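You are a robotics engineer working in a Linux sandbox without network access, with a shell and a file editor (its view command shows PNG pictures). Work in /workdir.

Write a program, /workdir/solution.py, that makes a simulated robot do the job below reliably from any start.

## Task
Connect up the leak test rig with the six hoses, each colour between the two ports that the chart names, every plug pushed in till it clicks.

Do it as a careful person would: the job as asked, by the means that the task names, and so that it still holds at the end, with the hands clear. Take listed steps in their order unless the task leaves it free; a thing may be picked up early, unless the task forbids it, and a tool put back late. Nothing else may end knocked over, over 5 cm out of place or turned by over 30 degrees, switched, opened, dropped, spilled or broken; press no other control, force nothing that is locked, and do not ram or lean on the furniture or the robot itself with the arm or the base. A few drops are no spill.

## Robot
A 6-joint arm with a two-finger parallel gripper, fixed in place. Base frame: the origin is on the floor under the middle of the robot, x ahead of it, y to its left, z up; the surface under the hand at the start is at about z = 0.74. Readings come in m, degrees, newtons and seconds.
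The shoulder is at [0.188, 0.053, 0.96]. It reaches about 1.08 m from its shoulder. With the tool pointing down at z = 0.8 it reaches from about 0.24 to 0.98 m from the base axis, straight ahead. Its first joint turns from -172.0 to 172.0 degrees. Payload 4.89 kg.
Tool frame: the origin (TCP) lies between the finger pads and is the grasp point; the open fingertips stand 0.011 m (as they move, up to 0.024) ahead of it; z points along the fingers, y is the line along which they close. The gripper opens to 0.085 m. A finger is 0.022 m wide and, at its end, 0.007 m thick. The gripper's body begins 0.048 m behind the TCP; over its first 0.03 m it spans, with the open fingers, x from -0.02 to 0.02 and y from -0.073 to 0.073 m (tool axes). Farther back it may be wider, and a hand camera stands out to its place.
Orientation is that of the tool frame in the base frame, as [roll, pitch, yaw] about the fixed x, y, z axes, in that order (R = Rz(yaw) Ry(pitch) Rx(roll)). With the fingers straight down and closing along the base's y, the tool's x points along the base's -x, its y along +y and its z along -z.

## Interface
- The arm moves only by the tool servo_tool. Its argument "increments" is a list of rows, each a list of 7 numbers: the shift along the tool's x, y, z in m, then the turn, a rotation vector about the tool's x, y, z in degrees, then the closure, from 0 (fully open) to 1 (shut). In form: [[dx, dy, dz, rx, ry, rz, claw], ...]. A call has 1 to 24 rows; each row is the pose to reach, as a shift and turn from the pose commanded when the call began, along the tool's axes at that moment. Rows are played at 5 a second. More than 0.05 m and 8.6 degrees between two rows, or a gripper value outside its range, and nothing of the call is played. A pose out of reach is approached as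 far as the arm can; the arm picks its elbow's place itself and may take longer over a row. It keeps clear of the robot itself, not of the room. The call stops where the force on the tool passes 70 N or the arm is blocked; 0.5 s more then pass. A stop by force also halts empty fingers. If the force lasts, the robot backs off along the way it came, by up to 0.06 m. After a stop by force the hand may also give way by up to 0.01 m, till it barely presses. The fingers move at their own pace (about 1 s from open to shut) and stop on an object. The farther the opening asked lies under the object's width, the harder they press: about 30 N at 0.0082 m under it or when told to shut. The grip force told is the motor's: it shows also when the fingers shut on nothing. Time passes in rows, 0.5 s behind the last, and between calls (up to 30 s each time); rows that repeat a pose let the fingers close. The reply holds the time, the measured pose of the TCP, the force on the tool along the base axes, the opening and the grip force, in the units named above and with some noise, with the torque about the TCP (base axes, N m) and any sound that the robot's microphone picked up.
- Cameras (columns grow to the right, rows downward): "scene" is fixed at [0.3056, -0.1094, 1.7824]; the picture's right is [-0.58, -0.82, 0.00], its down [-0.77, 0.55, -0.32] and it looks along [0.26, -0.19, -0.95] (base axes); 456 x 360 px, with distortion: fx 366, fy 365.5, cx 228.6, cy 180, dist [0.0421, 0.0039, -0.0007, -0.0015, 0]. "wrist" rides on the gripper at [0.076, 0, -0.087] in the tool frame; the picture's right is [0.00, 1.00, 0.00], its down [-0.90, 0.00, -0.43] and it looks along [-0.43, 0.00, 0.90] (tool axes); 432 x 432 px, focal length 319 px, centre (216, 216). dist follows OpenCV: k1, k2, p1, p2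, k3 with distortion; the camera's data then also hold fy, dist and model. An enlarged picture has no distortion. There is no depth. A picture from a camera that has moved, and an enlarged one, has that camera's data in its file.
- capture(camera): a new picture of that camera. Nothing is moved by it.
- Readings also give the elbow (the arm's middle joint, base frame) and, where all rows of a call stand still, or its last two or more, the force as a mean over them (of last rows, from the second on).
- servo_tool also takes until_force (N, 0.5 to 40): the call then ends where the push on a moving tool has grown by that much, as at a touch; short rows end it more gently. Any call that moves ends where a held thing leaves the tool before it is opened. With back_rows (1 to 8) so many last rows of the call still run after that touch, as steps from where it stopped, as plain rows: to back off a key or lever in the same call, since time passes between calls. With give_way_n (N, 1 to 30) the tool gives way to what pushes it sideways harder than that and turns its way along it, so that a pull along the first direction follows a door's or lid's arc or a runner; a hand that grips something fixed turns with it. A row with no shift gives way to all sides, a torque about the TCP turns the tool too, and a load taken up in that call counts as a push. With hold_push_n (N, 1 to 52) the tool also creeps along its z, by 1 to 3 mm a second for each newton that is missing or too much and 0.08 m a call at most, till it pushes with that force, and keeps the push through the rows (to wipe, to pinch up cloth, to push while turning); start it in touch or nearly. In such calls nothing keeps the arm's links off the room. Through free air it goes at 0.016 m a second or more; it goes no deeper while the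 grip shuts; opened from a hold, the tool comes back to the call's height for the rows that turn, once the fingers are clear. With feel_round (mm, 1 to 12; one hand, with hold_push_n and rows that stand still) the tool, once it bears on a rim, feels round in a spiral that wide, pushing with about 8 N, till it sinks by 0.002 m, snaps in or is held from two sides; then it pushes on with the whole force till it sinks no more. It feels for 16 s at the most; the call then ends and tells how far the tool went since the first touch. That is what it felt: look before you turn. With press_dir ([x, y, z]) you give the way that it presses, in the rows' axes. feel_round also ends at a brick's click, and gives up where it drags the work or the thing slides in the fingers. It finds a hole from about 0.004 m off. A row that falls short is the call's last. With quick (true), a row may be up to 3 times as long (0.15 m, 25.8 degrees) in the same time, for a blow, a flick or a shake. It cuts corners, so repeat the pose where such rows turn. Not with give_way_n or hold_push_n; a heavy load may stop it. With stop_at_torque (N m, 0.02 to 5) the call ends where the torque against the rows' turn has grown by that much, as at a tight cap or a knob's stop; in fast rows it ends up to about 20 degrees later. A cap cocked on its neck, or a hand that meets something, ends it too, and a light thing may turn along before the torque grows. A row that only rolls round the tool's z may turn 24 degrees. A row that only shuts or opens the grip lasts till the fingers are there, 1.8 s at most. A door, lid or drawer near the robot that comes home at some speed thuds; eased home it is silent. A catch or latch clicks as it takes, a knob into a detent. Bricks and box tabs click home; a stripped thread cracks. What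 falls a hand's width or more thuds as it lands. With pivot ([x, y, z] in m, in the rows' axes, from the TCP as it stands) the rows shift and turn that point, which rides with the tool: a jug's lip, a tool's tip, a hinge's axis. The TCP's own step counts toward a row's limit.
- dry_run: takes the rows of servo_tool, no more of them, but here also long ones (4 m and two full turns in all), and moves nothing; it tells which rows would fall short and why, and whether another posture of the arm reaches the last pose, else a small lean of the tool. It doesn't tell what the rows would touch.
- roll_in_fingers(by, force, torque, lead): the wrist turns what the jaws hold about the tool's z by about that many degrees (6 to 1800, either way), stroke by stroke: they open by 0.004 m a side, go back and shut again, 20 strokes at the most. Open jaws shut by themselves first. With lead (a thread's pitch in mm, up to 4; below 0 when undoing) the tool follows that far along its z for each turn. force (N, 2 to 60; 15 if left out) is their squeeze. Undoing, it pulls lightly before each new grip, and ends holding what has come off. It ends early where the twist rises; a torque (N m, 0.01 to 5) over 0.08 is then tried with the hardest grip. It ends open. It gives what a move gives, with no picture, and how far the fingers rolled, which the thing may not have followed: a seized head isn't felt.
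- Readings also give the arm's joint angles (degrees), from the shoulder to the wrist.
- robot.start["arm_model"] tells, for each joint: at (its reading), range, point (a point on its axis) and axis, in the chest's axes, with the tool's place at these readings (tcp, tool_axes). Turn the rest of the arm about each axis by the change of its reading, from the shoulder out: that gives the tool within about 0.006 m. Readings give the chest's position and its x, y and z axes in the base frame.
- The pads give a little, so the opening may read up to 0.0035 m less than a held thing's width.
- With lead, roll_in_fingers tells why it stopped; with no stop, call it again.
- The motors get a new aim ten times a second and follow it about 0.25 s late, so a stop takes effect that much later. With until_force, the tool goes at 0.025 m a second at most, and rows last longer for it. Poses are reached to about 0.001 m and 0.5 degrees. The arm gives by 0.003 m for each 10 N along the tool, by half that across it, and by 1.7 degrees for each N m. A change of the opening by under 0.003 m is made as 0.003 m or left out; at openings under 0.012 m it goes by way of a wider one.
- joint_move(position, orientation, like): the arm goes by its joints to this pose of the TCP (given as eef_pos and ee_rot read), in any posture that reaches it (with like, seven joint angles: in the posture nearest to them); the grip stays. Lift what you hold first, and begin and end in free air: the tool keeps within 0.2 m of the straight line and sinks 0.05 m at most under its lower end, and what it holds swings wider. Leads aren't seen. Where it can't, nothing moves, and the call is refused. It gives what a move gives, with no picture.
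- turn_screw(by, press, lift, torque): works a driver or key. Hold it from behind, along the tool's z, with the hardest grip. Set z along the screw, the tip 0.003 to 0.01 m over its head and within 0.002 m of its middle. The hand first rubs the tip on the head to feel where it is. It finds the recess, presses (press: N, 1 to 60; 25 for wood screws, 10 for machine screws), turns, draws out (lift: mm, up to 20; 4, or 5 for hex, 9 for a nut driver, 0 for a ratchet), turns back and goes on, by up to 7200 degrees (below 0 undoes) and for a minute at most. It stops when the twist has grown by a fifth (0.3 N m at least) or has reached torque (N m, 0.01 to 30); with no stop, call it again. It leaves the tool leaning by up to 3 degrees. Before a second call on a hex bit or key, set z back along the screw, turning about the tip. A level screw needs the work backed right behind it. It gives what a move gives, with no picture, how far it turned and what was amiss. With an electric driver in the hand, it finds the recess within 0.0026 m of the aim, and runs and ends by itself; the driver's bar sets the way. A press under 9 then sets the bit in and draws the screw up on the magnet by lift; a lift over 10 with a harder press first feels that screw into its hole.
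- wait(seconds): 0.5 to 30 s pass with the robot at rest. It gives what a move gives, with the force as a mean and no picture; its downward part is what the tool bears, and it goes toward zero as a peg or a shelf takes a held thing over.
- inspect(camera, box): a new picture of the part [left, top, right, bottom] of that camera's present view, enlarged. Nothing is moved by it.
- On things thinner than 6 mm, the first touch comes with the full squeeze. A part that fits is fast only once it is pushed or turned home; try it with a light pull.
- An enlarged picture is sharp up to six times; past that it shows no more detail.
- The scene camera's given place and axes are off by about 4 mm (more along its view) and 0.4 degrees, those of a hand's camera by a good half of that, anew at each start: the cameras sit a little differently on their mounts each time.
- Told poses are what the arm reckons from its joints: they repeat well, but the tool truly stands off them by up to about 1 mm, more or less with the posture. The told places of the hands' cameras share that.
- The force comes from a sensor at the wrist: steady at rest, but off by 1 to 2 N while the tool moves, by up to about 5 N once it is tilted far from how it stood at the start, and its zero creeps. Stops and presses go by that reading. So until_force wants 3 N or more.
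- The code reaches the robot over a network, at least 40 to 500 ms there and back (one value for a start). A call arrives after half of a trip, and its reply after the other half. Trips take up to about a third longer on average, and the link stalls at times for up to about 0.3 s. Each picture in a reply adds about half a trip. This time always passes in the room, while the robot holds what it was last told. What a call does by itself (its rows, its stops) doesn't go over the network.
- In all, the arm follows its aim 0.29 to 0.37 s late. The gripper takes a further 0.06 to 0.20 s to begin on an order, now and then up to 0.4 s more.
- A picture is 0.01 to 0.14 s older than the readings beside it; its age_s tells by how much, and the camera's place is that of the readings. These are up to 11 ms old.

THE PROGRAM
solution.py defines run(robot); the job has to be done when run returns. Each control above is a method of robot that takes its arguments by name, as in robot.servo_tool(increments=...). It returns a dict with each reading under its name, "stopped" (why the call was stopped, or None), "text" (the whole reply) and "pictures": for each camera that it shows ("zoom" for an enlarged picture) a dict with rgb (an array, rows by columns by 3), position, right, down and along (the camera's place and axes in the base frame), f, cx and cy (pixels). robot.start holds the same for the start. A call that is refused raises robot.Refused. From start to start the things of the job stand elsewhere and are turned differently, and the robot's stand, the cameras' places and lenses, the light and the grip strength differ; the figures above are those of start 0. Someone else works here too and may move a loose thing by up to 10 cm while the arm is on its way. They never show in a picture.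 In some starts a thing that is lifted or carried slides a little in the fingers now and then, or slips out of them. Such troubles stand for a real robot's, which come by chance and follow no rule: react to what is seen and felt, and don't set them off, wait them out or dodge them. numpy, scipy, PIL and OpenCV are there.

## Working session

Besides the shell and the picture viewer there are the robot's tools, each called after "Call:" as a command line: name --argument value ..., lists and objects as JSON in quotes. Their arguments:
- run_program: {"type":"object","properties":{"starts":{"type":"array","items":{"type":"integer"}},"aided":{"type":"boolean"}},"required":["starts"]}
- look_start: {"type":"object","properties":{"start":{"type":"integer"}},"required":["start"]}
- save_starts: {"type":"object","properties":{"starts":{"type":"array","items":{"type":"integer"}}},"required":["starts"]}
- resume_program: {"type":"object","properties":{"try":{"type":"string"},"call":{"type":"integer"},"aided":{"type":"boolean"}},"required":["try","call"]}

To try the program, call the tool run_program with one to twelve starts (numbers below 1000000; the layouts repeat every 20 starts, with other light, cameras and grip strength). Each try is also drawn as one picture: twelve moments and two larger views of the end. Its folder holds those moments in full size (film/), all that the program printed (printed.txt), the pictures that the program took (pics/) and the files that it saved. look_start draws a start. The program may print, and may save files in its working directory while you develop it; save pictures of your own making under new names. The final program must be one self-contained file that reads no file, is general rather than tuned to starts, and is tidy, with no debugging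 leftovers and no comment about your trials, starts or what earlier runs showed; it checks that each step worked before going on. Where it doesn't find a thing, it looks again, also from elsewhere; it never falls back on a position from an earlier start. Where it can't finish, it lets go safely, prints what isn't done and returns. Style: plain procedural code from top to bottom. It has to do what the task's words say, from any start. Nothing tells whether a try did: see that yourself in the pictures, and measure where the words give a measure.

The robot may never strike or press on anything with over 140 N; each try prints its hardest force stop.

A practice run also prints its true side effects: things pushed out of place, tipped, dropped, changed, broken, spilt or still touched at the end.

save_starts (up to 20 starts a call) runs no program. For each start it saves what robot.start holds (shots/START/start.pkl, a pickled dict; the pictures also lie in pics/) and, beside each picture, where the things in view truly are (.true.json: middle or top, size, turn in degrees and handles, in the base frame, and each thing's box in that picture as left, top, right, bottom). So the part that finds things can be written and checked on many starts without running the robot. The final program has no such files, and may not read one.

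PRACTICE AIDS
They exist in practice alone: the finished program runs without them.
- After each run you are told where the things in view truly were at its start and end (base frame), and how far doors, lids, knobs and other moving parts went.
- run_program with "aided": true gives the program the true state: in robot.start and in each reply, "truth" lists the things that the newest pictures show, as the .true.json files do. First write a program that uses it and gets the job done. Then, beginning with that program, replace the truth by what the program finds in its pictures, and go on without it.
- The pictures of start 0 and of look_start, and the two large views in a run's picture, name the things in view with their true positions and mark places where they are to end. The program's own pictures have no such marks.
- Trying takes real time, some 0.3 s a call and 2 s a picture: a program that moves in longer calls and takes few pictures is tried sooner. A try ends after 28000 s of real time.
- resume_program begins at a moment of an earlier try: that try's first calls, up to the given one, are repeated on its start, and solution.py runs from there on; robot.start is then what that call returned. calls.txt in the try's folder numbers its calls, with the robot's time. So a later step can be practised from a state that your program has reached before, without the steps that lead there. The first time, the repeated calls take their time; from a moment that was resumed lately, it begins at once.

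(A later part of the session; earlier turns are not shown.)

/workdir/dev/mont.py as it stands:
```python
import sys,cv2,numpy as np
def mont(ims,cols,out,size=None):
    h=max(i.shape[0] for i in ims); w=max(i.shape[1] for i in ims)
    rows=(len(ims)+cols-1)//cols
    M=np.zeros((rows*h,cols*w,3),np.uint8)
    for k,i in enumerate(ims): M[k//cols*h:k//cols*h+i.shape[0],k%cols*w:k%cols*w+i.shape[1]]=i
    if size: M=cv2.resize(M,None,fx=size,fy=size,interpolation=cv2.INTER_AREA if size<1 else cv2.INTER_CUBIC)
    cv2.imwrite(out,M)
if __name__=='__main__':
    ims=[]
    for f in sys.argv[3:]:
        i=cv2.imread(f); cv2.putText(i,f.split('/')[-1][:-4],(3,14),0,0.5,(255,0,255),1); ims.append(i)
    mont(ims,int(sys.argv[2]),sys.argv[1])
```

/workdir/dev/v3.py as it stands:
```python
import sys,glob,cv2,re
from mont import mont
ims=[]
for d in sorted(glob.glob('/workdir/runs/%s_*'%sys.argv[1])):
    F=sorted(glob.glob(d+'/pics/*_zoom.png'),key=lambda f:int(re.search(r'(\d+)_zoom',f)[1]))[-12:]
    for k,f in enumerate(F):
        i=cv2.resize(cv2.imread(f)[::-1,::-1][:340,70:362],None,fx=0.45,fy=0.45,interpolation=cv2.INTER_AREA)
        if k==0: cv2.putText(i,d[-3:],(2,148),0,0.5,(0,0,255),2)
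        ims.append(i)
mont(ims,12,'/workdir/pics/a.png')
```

View /workdir/pics/a.png

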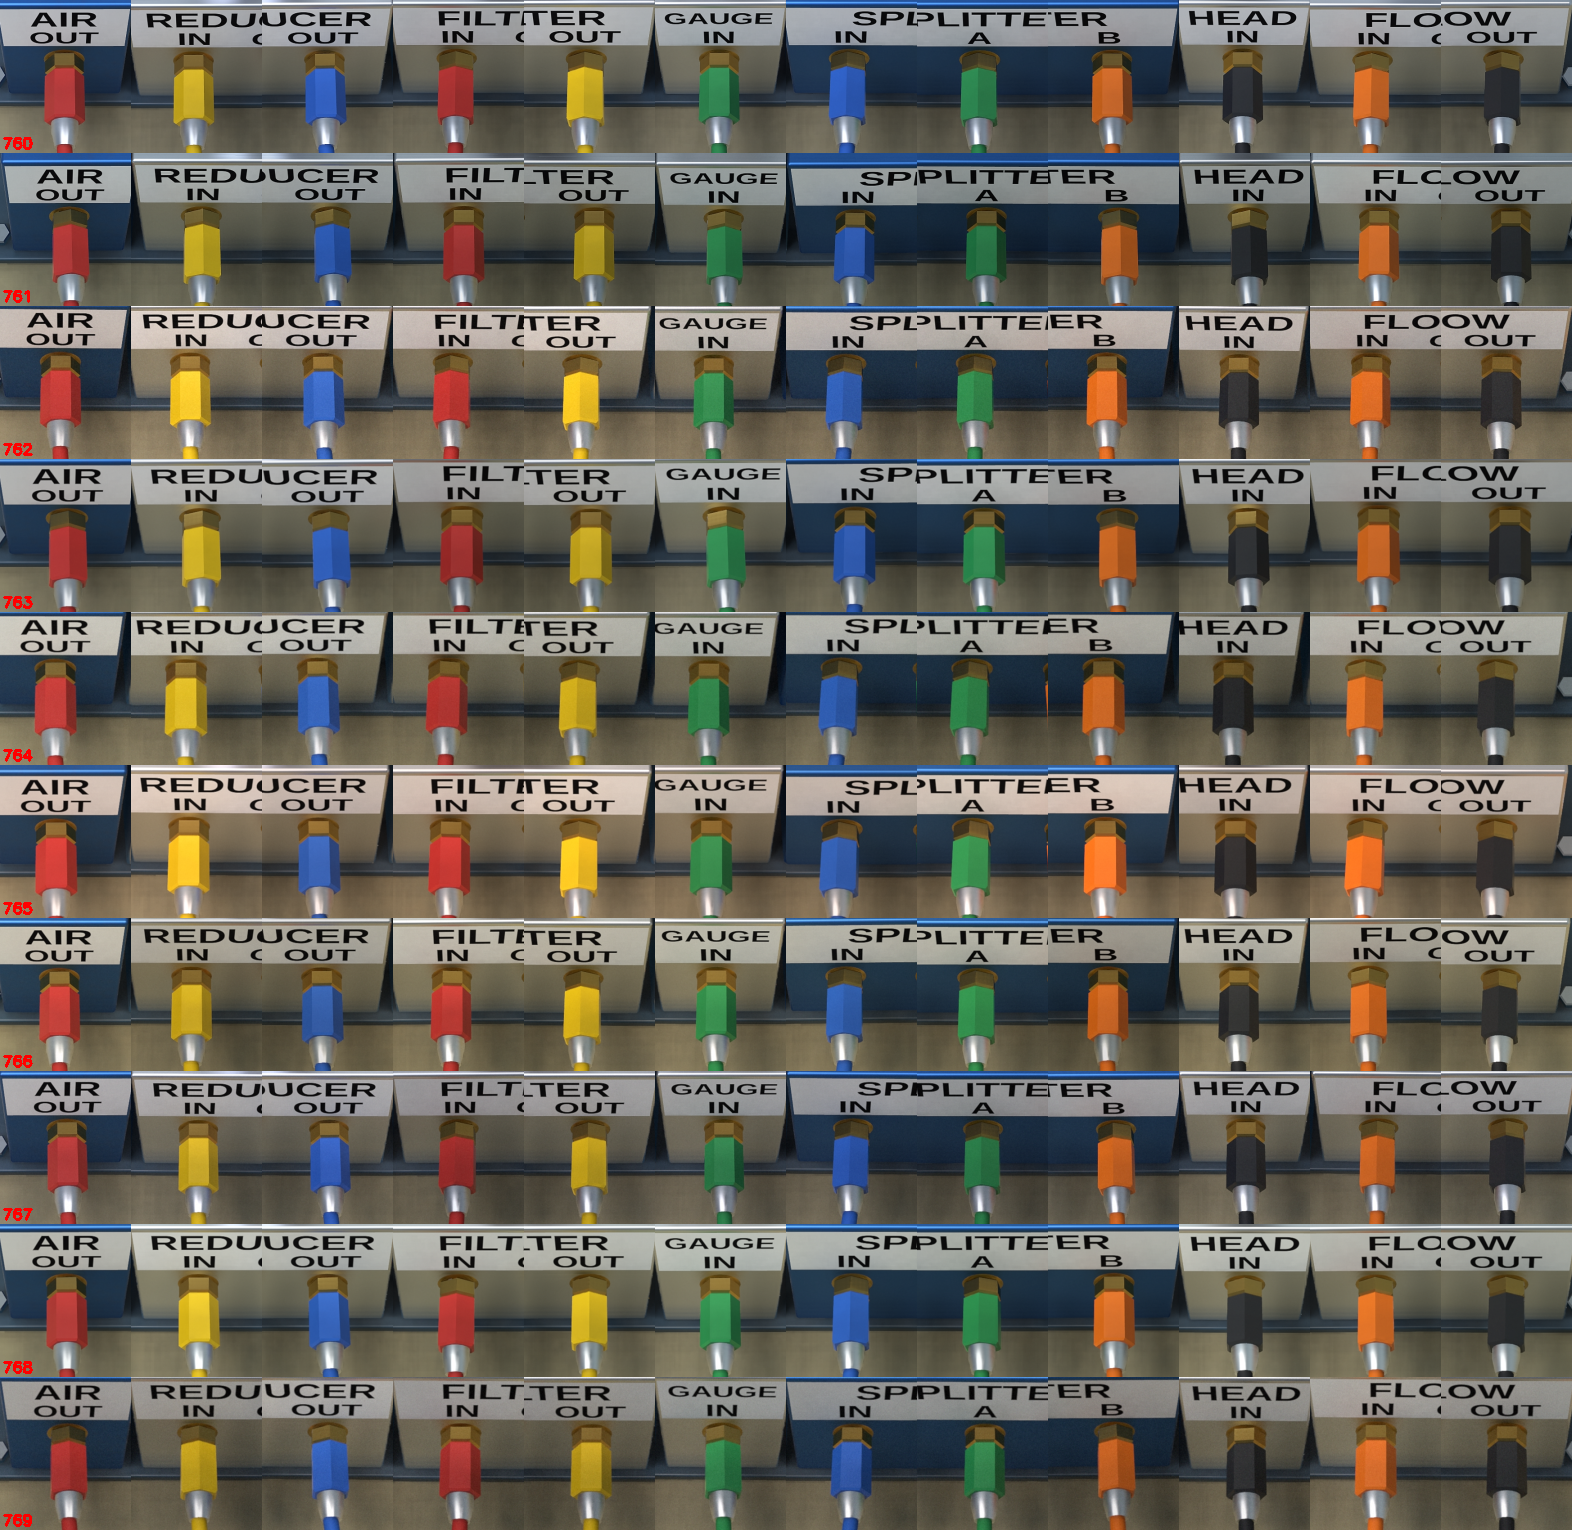

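Call:
run_program --starts '[770,771,772,773,774,775,776,777,778,779]'

```text
start 770: the program ran to its end; ended at 1713 s after 950 calls; force stops 0; side effects: none; picture: runs/057_start770/film.png
truly, at the start (base frame, m): red hose middle [0.631, 0.022, 0.744]; red hose plug middle [0.714, 0.096, 0.747], turned -65.0 degrees; red hose plug middle [0.741, 0.038, 0.747], turned -65.0 degrees; yellow hose middle [0.645, -0.196, 0.744]; yellow hose plug middle [0.74, -0.14, 0.747], turned -76.0 degrees; yellow hose plug middle [0.755, -0.202, 0.747], turned -76.0 degrees; blue hose middle [0.659, 0.198, 0.744]; blue hose plug middle [0.751, 0.258, 0.747], turned -73.0 degrees; blue hose plug middle [0.769, 0.197, 0.747], turned -73.0 degrees; green hose middle [0.63, -0.101, 0.744]; green hose plug middle [0.709, -0.024, 0.747], turned -63.0 degrees; green hose plug middle [0.738, -0.081, 0.747], turned -63.0 degrees; orange hose middle [0.644, -0.467, 0.744]; orange hose plug middle [0.733, -0.401, 0.747], turned -71.0 degrees; orange hose plug middle [0.754, -0.461, 0.747], turned -70.0 degrees; black hose middle [0.585, -0.307, 0.744]
truly, at the end (base frame, m): red hose middle [0.708, 0.092, 0.766]; red hose plug middle [0.807, 0.169, 0.78], turned -89.0 degrees; red hose plug middle [0.807, 0.016, 0.78], turned -91.0 degrees; yellow hose middle [0.706, 0.046, 0.768]; yellow hose plug middle [0.807, 0.111, 0.78], turned -90.0 degrees; yellow hose plug middle [0.807, -0.022, 0.78], turned -91.0 degrees; blue hose middle [0.716, -0.032, 0.769]; blue hose plug middle [0.807, 0.073, 0.78], turned -88.0 degrees; blue hose plug middle [0.808, -0.138, 0.78], turned -91.0 degrees; green hose middle [0.704, -0.128, 0.767]; green hose plug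 middle [0.807, -0.081, 0.78], turned -90.0 degrees; green hose plug middle [0.807, -0.176, 0.78], turned -91.0 degrees; orange hose middle [0.705, -0.272, 0.766]; orange hose plug middle [0.808, -0.215, 0.78], turned -90.0 degrees; orange hose plug middle [0.808, -0.331, 0.78], turned -90.0 degrees; black hose middle [0.704, -0.32, 0.767]
All six hoses are connected as the chart says.

start 771: the program ran to its end; ended at 1637 s after 948 calls; force stops 0; side effects: none; picture: runs/057_start771/film.png
truly, at the start (base frame, m): red hose middle [0.655, 0.021, 0.744]; red hose plug middle [0.764, 0.005, 0.747], turned -115.0 degrees; red hose plug middle [0.737, -0.053, 0.747], turned -115.0 degrees; yellow hose middle [0.668, -0.248, 0.746]; yellow hose plug middle [0.774, -0.235, 0.747], turned -101.0 degrees; yellow hose plug middle [0.772, -0.285, 0.748], turned -94.0 degrees; blue hose middle [0.714, 0.153, 0.744]; blue hose plug middle [0.824, 0.159, 0.747], turned -104.0 degrees; blue hose plug middle [0.809, 0.096, 0.747], turned -104.0 degrees; green hose middle [0.674, -0.141, 0.744]; green hose plug middle [0.78, -0.122, 0.747], turned -99.0 degrees; green hose plug middle [0.777, -0.186, 0.747], turned -98.0 degrees; orange hose middle [0.593, -0.475, 0.744]; orange hose plug middle [0.699, -0.443, 0.747], turned -90.0 degrees; orange hose plug middle [0.699, -0.507, 0.747], turned -90.0 degrees; black hose middle [0.716, -0.273, 0.744]
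truly, at the end (base frame, m): red hose middle [0.758, -0.007, 0.765]; red hose plug middle [0.857, 0.069, 0.78], turned -89.0 degrees; red hose plug middle [0.857, -0.085, 0.78], turned -90.0 degrees; yellow hose middle [0.756, -0.054, 0.766]; yellow hose plug middle [0.857, 0.011, 0.78], turned -90.0 degrees; yellow hose plug middle [0.857, -0.123, 0.78], turned -91.0 degrees; blue hose middle [0.765, -0.132, 0.769]; blue hose plug middle [0.857, -0.027, 0.78], turned -89.0 degrees; blue hose plug middle [0.857, -0.239, 0.78], turned -91.0 degrees; green hose middle [0.754, -0.228, 0.767]; green hose plug middle [0.857, -0.181, 0.78], turned -90.0 degrees; green hose plug middle [0.857, -0.277, 0.78], turned -90.0 degrees; orange hose middle [0.755, -0.372, 0.765]; orange hose plug middle [0.857, -0.315, 0.78], turned -90.0 degrees; orange hose plug middle [0.857, -0.431, 0.78], turned -90.0 degrees; black hose middle [0.754, -0.42, 0.767]
All six hoses are connected as the chart says.

start 772: the program ran to its end; ended at 1875 s after 1073 calls; force stops 0; side effects: none; picture: runs/057_start772/film.png
truly, at the start (base frame, m): red hose middle [0.45, 0.474, 0.744]; red hose plug middle [0.534, 0.55, 0.747], turned -71.0 degrees; red hose plug middle [0.555, 0.49, 0.747], turned -71.0 degrees; yellow hose middle [0.647, 0.313, 0.744]; yellow hose plug middle [0.722, 0.395, 0.747], turned -61.0 degrees; yellow hose plug middle [0.753, 0.339, 0.747], turned -61.0 degrees; blue hose middle [0.348, 0.492, 0.744]; blue hose plug middle [0.422, 0.573, 0.747], turned -59.0 degrees; blue hose plug middle [0.455, 0.518, 0.747], turned -59.0 degrees; green hose middle [0.504, 0.354, 0.744]; green hose plug middle [0.599, 0.41, 0.747], turned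 -76.0 degrees; green hose plug middle [0.614, 0.348, 0.747], turned -76.0 degrees; orange hose middle [0.768, 0.134, 0.744]; orange hose plug middle [0.861, 0.185, 0.747], turned -79.0 degrees; orange hose plug middle [0.88, 0.13, 0.747], turned -77.0 degrees; black hose middle [0.647, 0.277, 0.748]
truly, at the end (base frame, m): red hose middle [0.511, 0.491, 0.764]; red hose plug middle [0.522, 0.62, 0.78], turned -45.0 degrees; red hose plug middle [0.631, 0.511, 0.78], turned -45.0 degrees; yellow hose middle [0.539, 0.459, 0.766]; yellow hose plug middle [0.563, 0.579, 0.78], turned -44.0 degrees; yellow hose plug middle [0.657, 0.484, 0.78], turned -47.0 degrees; blue hose middle [0.6, 0.413, 0.768]; blue hose plug middle [0.59, 0.551, 0.78], turned -43.0 degrees; blue hose plug middle [0.74, 0.402, 0.78], turned -46.0 degrees; green hose middle [0.66, 0.336, 0.767]; green hose plug middle [0.699, 0.443, 0.78], turned -45.0 degrees; green hose plug middle [0.767, 0.375, 0.78], turned -45.0 degrees; orange hose middle [0.761, 0.236, 0.767]; orange hose plug middle [0.794, 0.348, 0.78], turned -45.0 degrees; orange hose plug middle [0.876, 0.266, 0.78], turned -46.0 degrees; black hose middle [0.795, 0.2, 0.773]
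A hose slipped out of the fingers.
A hose slipped out of the fingers.
All six hoses are connected as the chart says.

start 773: the program ran to its end; ended at 1734 s after 959 calls; force stops 0; side effects: none; picture: runs/057_start773/film.png
truly, at the start (base frame, m): red hose middle [0.14, 0.797, 0.752]; red hose plug middle [0.228, 0.863, 0.747], turned -73.0 degrees; red hose plug middle [0.247, 0.802, 0.747], turned -73.0 degrees; yellow hose middle [0.361, 0.587, 0.744]; yellow hose plug middle [0.387, 0.696, 0.747], turned -28.0 degrees; yellow hose plug middle [0.436, 0.663, 0.747], turned -28.0 degrees; blue hose middle [0.075, 0.709, 0.744]; blue hose plug middle [0.107, 0.814, 0.747], turned -34.0 degrees; blue hose plug middle [0.16, 0.779, 0.747], turned -34.0 degrees; green hose middle [0.223, 0.646, 0.744]; green hose plug middle [0.269, 0.747, 0.747], turned -42.0 degrees; green hose plug middle [0.317, 0.704, 0.747], turned -42.0 degrees; orange hose middle [0.596, 0.411, 0.744]; orange hose plug middle [0.58, 0.52, 0.747], turned -9.0 degrees; orange hose plug middle [0.643, 0.51, 0.747], turned -9.0 degrees; black hose middle [0.443, 0.507, 0.744]
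truly, at the end (base frame, m): red hose middle [0.19, 0.81, 0.775]; red hose plug middle [0.204, 0.938, 0.78], turned -45.0 degrees; red hose plug middle [0.313, 0.829, 0.78], turned -45.0 degrees; yellow hose middle [0.221, 0.777, 0.766]; yellow hose plug middle [0.245, 0.897, 0.78], turned -45.0 degrees; yellow hose plug middle [0.34, 0.802, 0.78], turned -45.0 degrees; blue hose middle [0.282, 0.73, 0.769]; blue hose plug middle [0.272, 0.87, 0.78], turned -44.0 degrees; blue hose plug middle [0.421, 0.72, 0.78], turned -46.0 degrees; green hose middle [0.342, 0.654, 0.765]; green hose plug middle [0.381, 0.761, 0.78], turned -45.0 degrees; green hose plug middle [0.449, 0.693, 0.78], turned -45.0 degrees; orange hose middle [0.444, 0.552, 0.766]; orange hose plug middle [0.476, 0.666, 0.78], turned -45.0 degrees; orange hose plug middle [0.557, 0.584, 0.78], turned -45.0 degrees; black hose middle [0.48, 0.517, 0.763]
A hose slipped out of the fingers.
All six hoses are connected as the chart says.

start 774: the program ran to its end; ended at 1830 s after 958 calls; force stops 0; side effects: none; picture: runs/057_start774/film.png
truly, at the start (base frame, m): red hose middle [0.693, -0.117, 0.744]; red hose plug middle [0.766, -0.036, 0.747], turned -59.0 degrees; red hose plug middle [0.795, -0.081, 0.747], turned -54.0 degrees; yellow hose middle [0.666, -0.296, 0.744]; yellow hose plug middle [0.77, -0.254, 0.747], turned -84.0 degrees; yellow hose plug middle [0.774, -0.322, 0.747], turned -86.0 degrees; blue hose middle [0.729, 0.029, 0.744]; blue hose plug middle [0.831, 0.07, 0.747], turned -85.0 degrees; blue hose plug middle [0.836, 0.006, 0.747], turned -85.0 degrees; green hose middle [0.714, -0.261, 0.749]; green hose plug middle [0.816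, -0.313, 0.747], turned 80.0 degrees; green hose plug middle [0.823, -0.227, 0.747], turned 90.0 degrees; orange hose middle [0.625, -0.529, 0.744]; orange hose plug middle [0.735, -0.525, 0.747], turned -105.0 degrees; orange hose plug middle [0.719, -0.586, 0.747], turned -105.0 degrees; black hose middle [0.627, -0.428, 0.744]
truly, at the end (base frame, m): red hose middle [0.758, -0.057, 0.765]; red hose plug middle [0.857, 0.019, 0.78], turned -90.0 degrees; red hose plug middle [0.858, -0.135, 0.78], turned -90.0 degrees; yellow hose middle [0.756, -0.104, 0.766]; yellow hose plug middle [0.857, -0.039, 0.78], turned -90.0 degrees; yellow hose plug middle [0.857, -0.173, 0.78], turned -90.0 degrees; blue hose middle [0.765, -0.182, 0.769]; blue hose plug middle [0.857, -0.077, 0.78], turned -88.0 degrees; blue hose plug middle [0.858, -0.288, 0.78], turned -91.0 degrees; green hose middle [0.754, -0.278, 0.773]; green hose plug middle [0.858, -0.326, 0.78], turned 90.0 degrees; green hose plug middle [0.858, -0.231, 0.78], turned 90.0 degrees; orange hose middle [0.755, -0.421, 0.764]; orange hose plug middle [0.858, -0.365, 0.78], turned -90.0 degrees; orange hose plug middle [0.858, -0.481, 0.78], turned -90.0 degrees; black hose middle [0.754, -0.47, 0.767]
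All six hoses are connected as the chart says.

start 775: the program ran to its end; ended at 1505 s after 919 calls; force stops 0; side effects: none; picture: runs/057_start775/film.png
truly, at the start (base frame, m): red hose middle [0.564, -0.059, 0.744]; red hose plug middle [0.671, -0.07, 0.747], turned -112.0 degrees; red hose plug middle [0.658, -0.114, 0.747], turned -104.0 degrees; yellow hose middle [0.582, -0.371, 0.747]; yellow hose plug middle [0.666, -0.299, 0.747], turned -66.0 degrees; yellow hose plug middle [0.692, -0.359, 0.748], turned -67.0 degrees; blue hose middle [0.49, 0.116, 0.746]; blue hose plug middle [0.591, 0.098, 0.749], turned 90.0 degrees; blue hose plug middle [0.576, 0.068, 0.747], turned 50.0 degrees; green hose middle [0.495, -0.203, 0.744]; green hose plug middle [0.601, -0.175, 0.747], turned -92.0 degrees; green hose plug middle [0.599, -0.239, 0.747], turned -92.0 degrees; orange hose middle [0.556, -0.557, 0.744]; orange hose plug middle [0.666, -0.547, 0.747], turned -102.0 degrees; orange hose plug middle [0.653, -0.61, 0.747], turned -102.0 degrees; black hose middle [0.538, -0.39, 0.746]
truly, at the end (base frame, m): red hose middle [0.608, -0.057, 0.765]; red hose plug middle [0.707, 0.019, 0.78], turned -89.0 degrees; red hose plug middle [0.707, -0.135, 0.78], turned -91.0 degrees; yellow hose middle [0.606, -0.106, 0.767]; yellow hose plug middle [0.707, -0.039, 0.78], turned -90.0 degrees; yellow hose plug middle [0.707, -0.173, 0.78], turned -90.0 degrees; blue hose middle [0.615, -0.184, 0.773]; blue hose plug middle [0.707, -0.289, 0.78], turned 89.0 degrees; blue hose plug middle [0.707, -0.078, 0.78], turned 92.0 degrees; green hose middle [0.603, -0.277, 0.77]; green hose plug middle [0.707, -0.231,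 0.78], turned -90.0 degrees; green hose plug middle [0.707, -0.327, 0.78], turned -91.0 degrees; orange hose middle [0.605, -0.421, 0.765]; orange hose plug middle [0.707, -0.365, 0.78], turned -90.0 degrees; orange hose plug middle [0.707, -0.481, 0.78], turned -91.0 degrees; black hose middle [0.604, -0.469, 0.767]
All six hoses are connected as the chart says.

start 776: the program ran to its end; ended at 1614 s after 951 calls; force stops 0; side effects: none; picture: runs/057_start776/film.png
truly, at the start (base frame, m): red hose middle [0.665, -0.014, 0.744]; red hose plug middle [0.747, 0.06, 0.747], turned -65.0 degrees; red hose plug middle [0.775, 0.003, 0.747], turned -65.0 degrees; yellow hose middle [0.665, -0.225, 0.744]; yellow hose plug middle [0.772, -0.196, 0.747], turned -92.0 degrees; yellow hose plug middle [0.77, -0.26, 0.747], turned -92.0 degrees; blue hose middle [0.574, 0.173, 0.744]; blue hose plug middle [0.684, 0.164, 0.747], turned -112.0 degrees; blue hose plug middle [0.66, 0.104, 0.747], turned -111.0 degrees; green hose middle [0.68, -0.112, 0.744]; green hose plug middle [0.776, -0.059, 0.747], turned -78.0 degrees; green hose plug middle [0.789, -0.122, 0.747], turned -78.0 degrees; orange hose middle [0.672, -0.436, 0.744]; orange hose plug middle [0.782, -0.45, 0.747], turned -114.0 degrees; orange hose plug middle [0.755, -0.509, 0.747], turned -114.0 degrees; black hose middle [0.627, -0.342, 0.744]
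truly, at the end (base frame, m): red hose middle [0.708, 0.044, 0.767]; red hose plug middle [0.807, 0.119, 0.78], turned -89.0 degrees; red hose plug middle [0.807, -0.034, 0.78], turned -91.0 degrees; yellow hose middle [0.706, -0.004, 0.766]; yellow hose plug middle [0.807, 0.061, 0.78], turned -90.0 degrees; yellow hose plug middle [0.808, -0.073, 0.78], turned -90.0 degrees; blue hose middle [0.716, -0.082, 0.769]; blue hose plug middle [0.807, 0.023, 0.78], turned -89.0 degrees; blue hose plug middle [0.807, -0.188, 0.78], turned -91.0 degrees; green hose middle [0.704, -0.177, 0.768]; green hose plug middle [0.807, -0.131, 0.78], turned -90.0 degrees; green hose plug middle [0.808, -0.226, 0.78], turned -91.0 degrees; orange hose middle [0.705, -0.321, 0.765]; orange hose plug middle [0.808, -0.265, 0.78], turned -90.0 degrees; orange hose plug middle [0.808, -0.381, 0.78], turned -90.0 degrees; black hose middle [0.704, -0.37, 0.767]
All six hoses are connected as the chart says.

start 777: the program ran to its end; ended at 2170 s after 1219 calls; force stops 0; side effects: none; picture: runs/057_start777/film.png
truly, at the start (base frame, m): red hose middle [0.62, -0.055, 0.744]; red hose plug middle [0.719, 0.0, 0.747], turned -76.0 degrees; red hose plug middle [0.729, -0.063, 0.747], turned -77.0 degrees; yellow hose middle [0.586, -0.297, 0.745]; yellow hose plug middle [0.694, -0.268, 0.747], turned -105.0 degrees; yellow hose plug middle [0.678, -0.33, 0.747], turned -105.0 degrees; blue hose middle [0.621, 0.044, 0.744]; blue hose plug middle [0.702, 0.116, 0.747], turned -67.0 degrees; blue hose plug middle [0.732, 0.059, 0.747], turned -66.0 degrees; green hose middle [0.627, -0.191, 0.744]; green hose plug middle [0.717, -0.128, 0.747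], turned -72.0 degrees; green hose plug middle [0.737, -0.189, 0.747], turned -72.0 degrees; orange hose middle [0.523, -0.466, 0.744]; orange hose plug middle [0.63, -0.438, 0.747], turned -92.0 degrees; orange hose plug middle [0.627, -0.502, 0.747], turned -92.0 degrees; black hose middle [0.497, -0.317, 0.746]
truly, at the end (base frame, m): red hose middle [0.658, -0.057, 0.764]; red hose plug middle [0.757, 0.019, 0.78], turned -89.0 degrees; red hose plug middle [0.757, -0.135, 0.779], turned -90.0 degrees; yellow hose middle [0.66, -0.118, 0.766]; yellow hose plug middle [0.757, -0.039, 0.78], turned -89.0 degrees; yellow hose plug middle [0.757, -0.173, 0.78], turned -91.0 degrees; blue hose middle [0.666, -0.182, 0.768]; blue hose plug middle [0.757, -0.077, 0.78], turned -89.0 degrees; blue hose plug middle [0.757, -0.288, 0.78], turned -91.0 degrees; green hose middle [0.654, -0.277, 0.768]; green hose plug middle [0.757, -0.231, 0.78], turned -90.0 degrees; green hose plug middle [0.757, -0.327, 0.78], turned -91.0 degrees; orange hose middle [0.655, -0.422, 0.765]; orange hose plug middle [0.757, -0.365, 0.78], turned -90.0 degrees; orange hose plug middle [0.757, -0.481, 0.78], turned -90.0 degrees; black hose middle [0.654, -0.47, 0.767]
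A hose slipped out of the fingers.
All six hoses are connected as the chart says.

start 778: the program ran to its end; ended at 1789 s after 1023 calls; force stops 0; side effects: none; picture: runs/057_start778/film.png
truly, at the start (base frame, m): red hose middle [0.664, 0.132, 0.744]; red hose plug middle [0.775, 0.127, 0.747], turned -109.0 degrees; red hose plug middle [0.753, 0.067, 0.747], turned -109.0 degrees; yellow hose middle [0.611, -0.161, 0.746]; yellow hose plug middle [0.704, -0.102, 0.747], turned -75.0 degrees; yellow hose plug middle [0.721, -0.164, 0.747], turned -74.0 degrees; blue hose middle [0.574, 0.237, 0.745]; blue hose plug middle [0.677, 0.2, 0.747], turned -127.0 degrees; blue hose plug middle [0.636, 0.144, 0.748], turned -129.0 degrees; green hose middle [0.678, -0.022, 0.744]; green hose plug middle [0.78, 0.019, 0.747], turned -85.0 degrees; green hose plug middle [0.786, -0.045, 0.747], turned -85.0 degrees; orange hose middle [0.627, -0.413, 0.744]; orange hose plug middle [0.73, -0.374, 0.747], turned -86.0 degrees; orange hose plug middle [0.734, -0.438, 0.747], turned -86.0 degrees; black hose middle [0.584, -0.213, 0.746]
truly, at the end (base frame, m): red hose middle [0.708, 0.093, 0.765]; red hose plug middle [0.807, 0.169, 0.78], turned -90.0 degrees; red hose plug middle [0.807, 0.016, 0.78], turned -91.0 degrees; yellow hose middle [0.706, 0.046, 0.766]; yellow hose plug middle [0.807, 0.111, 0.78], turned -89.0 degrees; yellow hose plug middle [0.807, -0.022, 0.78], turned -91.0 degrees; blue hose middle [0.716, -0.032, 0.769]; blue hose plug middle [0.807, 0.073, 0.78], turned -89.0 degrees; blue hose plug middle [0.808, -0.138, 0.78], turned -91.0 degrees; green hose middle [0.704, -0.128, 0.767]; green hose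 plug middle [0.808, -0.081, 0.78], turned -90.0 degrees; green hose plug middle [0.808, -0.177, 0.78], turned -90.0 degrees; orange hose middle [0.705, -0.272, 0.764]; orange hose plug middle [0.808, -0.215, 0.78], turned -90.0 degrees; orange hose plug middle [0.808, -0.331, 0.78], turned -90.0 degrees; black hose middle [0.704, -0.32, 0.767]
A hose slipped out of the fingers.
All six hoses are connected as the chart says.

start 779: the program ran to its end; ended at 1816 s after 1014 calls; force stops 0; side effects: none; picture: runs/057_start779/film.png
truly, at the start (base frame, m): red hose middle [0.635, -0.013, 0.744]; red hose plug middle [0.742, -0.042, 0.747], turned -122.0 degrees; red hose plug middle [0.708, -0.096, 0.747], turned -122.0 degrees; yellow hose middle [0.613, -0.368, 0.744]; yellow hose plug middle [0.718, -0.334, 0.747], turned -89.0 degrees; yellow hose plug middle [0.719, -0.398, 0.747], turned -89.0 degrees; blue hose middle [0.509, -0.125, 0.744]; blue hose plug middle [0.597, -0.06, 0.747], turned -71.0 degrees; blue hose plug middle [0.619, -0.12, 0.747], turned -70.0 degrees; green hose middle [0.566, -0.277, 0.744]; green hose plug middle [0.654, -0.211, 0.747], turned -70.0 degrees; green hose plug middle [0.676, -0.271, 0.747], turned -70.0 degrees; orange hose middle [0.579, -0.625, 0.744]; orange hose plug middle [0.682, -0.588, 0.747], turned -87.0 degrees; orange hose plug middle [0.685, -0.652, 0.747], turned -87.0 degrees; black hose middle [0.63, -0.501, 0.744]
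truly, at the end (base frame, m): red hose middle [0.658, -0.107, 0.765]; red hose plug middle [0.757, -0.031, 0.78], turned -90.0 degrees; red hose plug middle [0.757, -0.185, 0.78], turned -90.0 degrees; yellow hose middle [0.656, -0.154, 0.766]; yellow hose plug middle [0.757, -0.089, 0.78], turned -89.0 degrees; yellow hose plug middle [0.757, -0.222, 0.78], turned -92.0 degrees; blue hose middle [0.665, -0.232, 0.769]; blue hose plug middle [0.757, -0.127, 0.78], turned -89.0 degrees; blue hose plug middle [0.757, -0.338, 0.78], turned -92.0 degrees; green hose middle [0.654, -0.328, 0.768]; green hose plug middle [0.757, -0.281, 0.78], turned -90.0 degrees; green hose plug middle [0.757, -0.377, 0.78], turned -91.0 degrees; orange hose middle [0.655, -0.471, 0.765]; orange hose plug middle [0.757, -0.415, 0.78], turned -90.0 degrees; orange hose plug middle [0.757, -0.531, 0.78], turned -91.0 degrees; black hose middle [0.654, -0.52, 0.767]
A hose slipped out of the fingers.
A hose slipped out of the fingers.
All six hoses are connected as the chart says.
```

```bash
cd /workdir/dev; python3 v3.py 057; grep -c "slipped" ../runs/057_*/printed.txt; grep -h -i "not done\|hardest" ../runs/057_*/printed.txt; ls ../runs/057_start779; head -5 ../runs/057_start779/calls.txt
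```

```text
../runs/057_start770/printed.txt:0
../runs/057_start771/printed.txt:0
../runs/057_start772/printed.txt:2
../runs/057_start773/printed.txt:1
../runs/057_start774/printed.txt:0
../runs/057_start775/printed.txt:0
../runs/057_start776/printed.txt:0
../runs/057_start777/printed.txt:1
../runs/057_start778/printed.txt:1
../runs/057_start779/printed.txt:2
calls.txt
film
film.png
pics
printed.txt
solution.py
1 0.1 s capture
2 2.4 s servo_tool
3 2.6 s inspect
4 4.9 s servo_tool
5 5.1 s inspect
```

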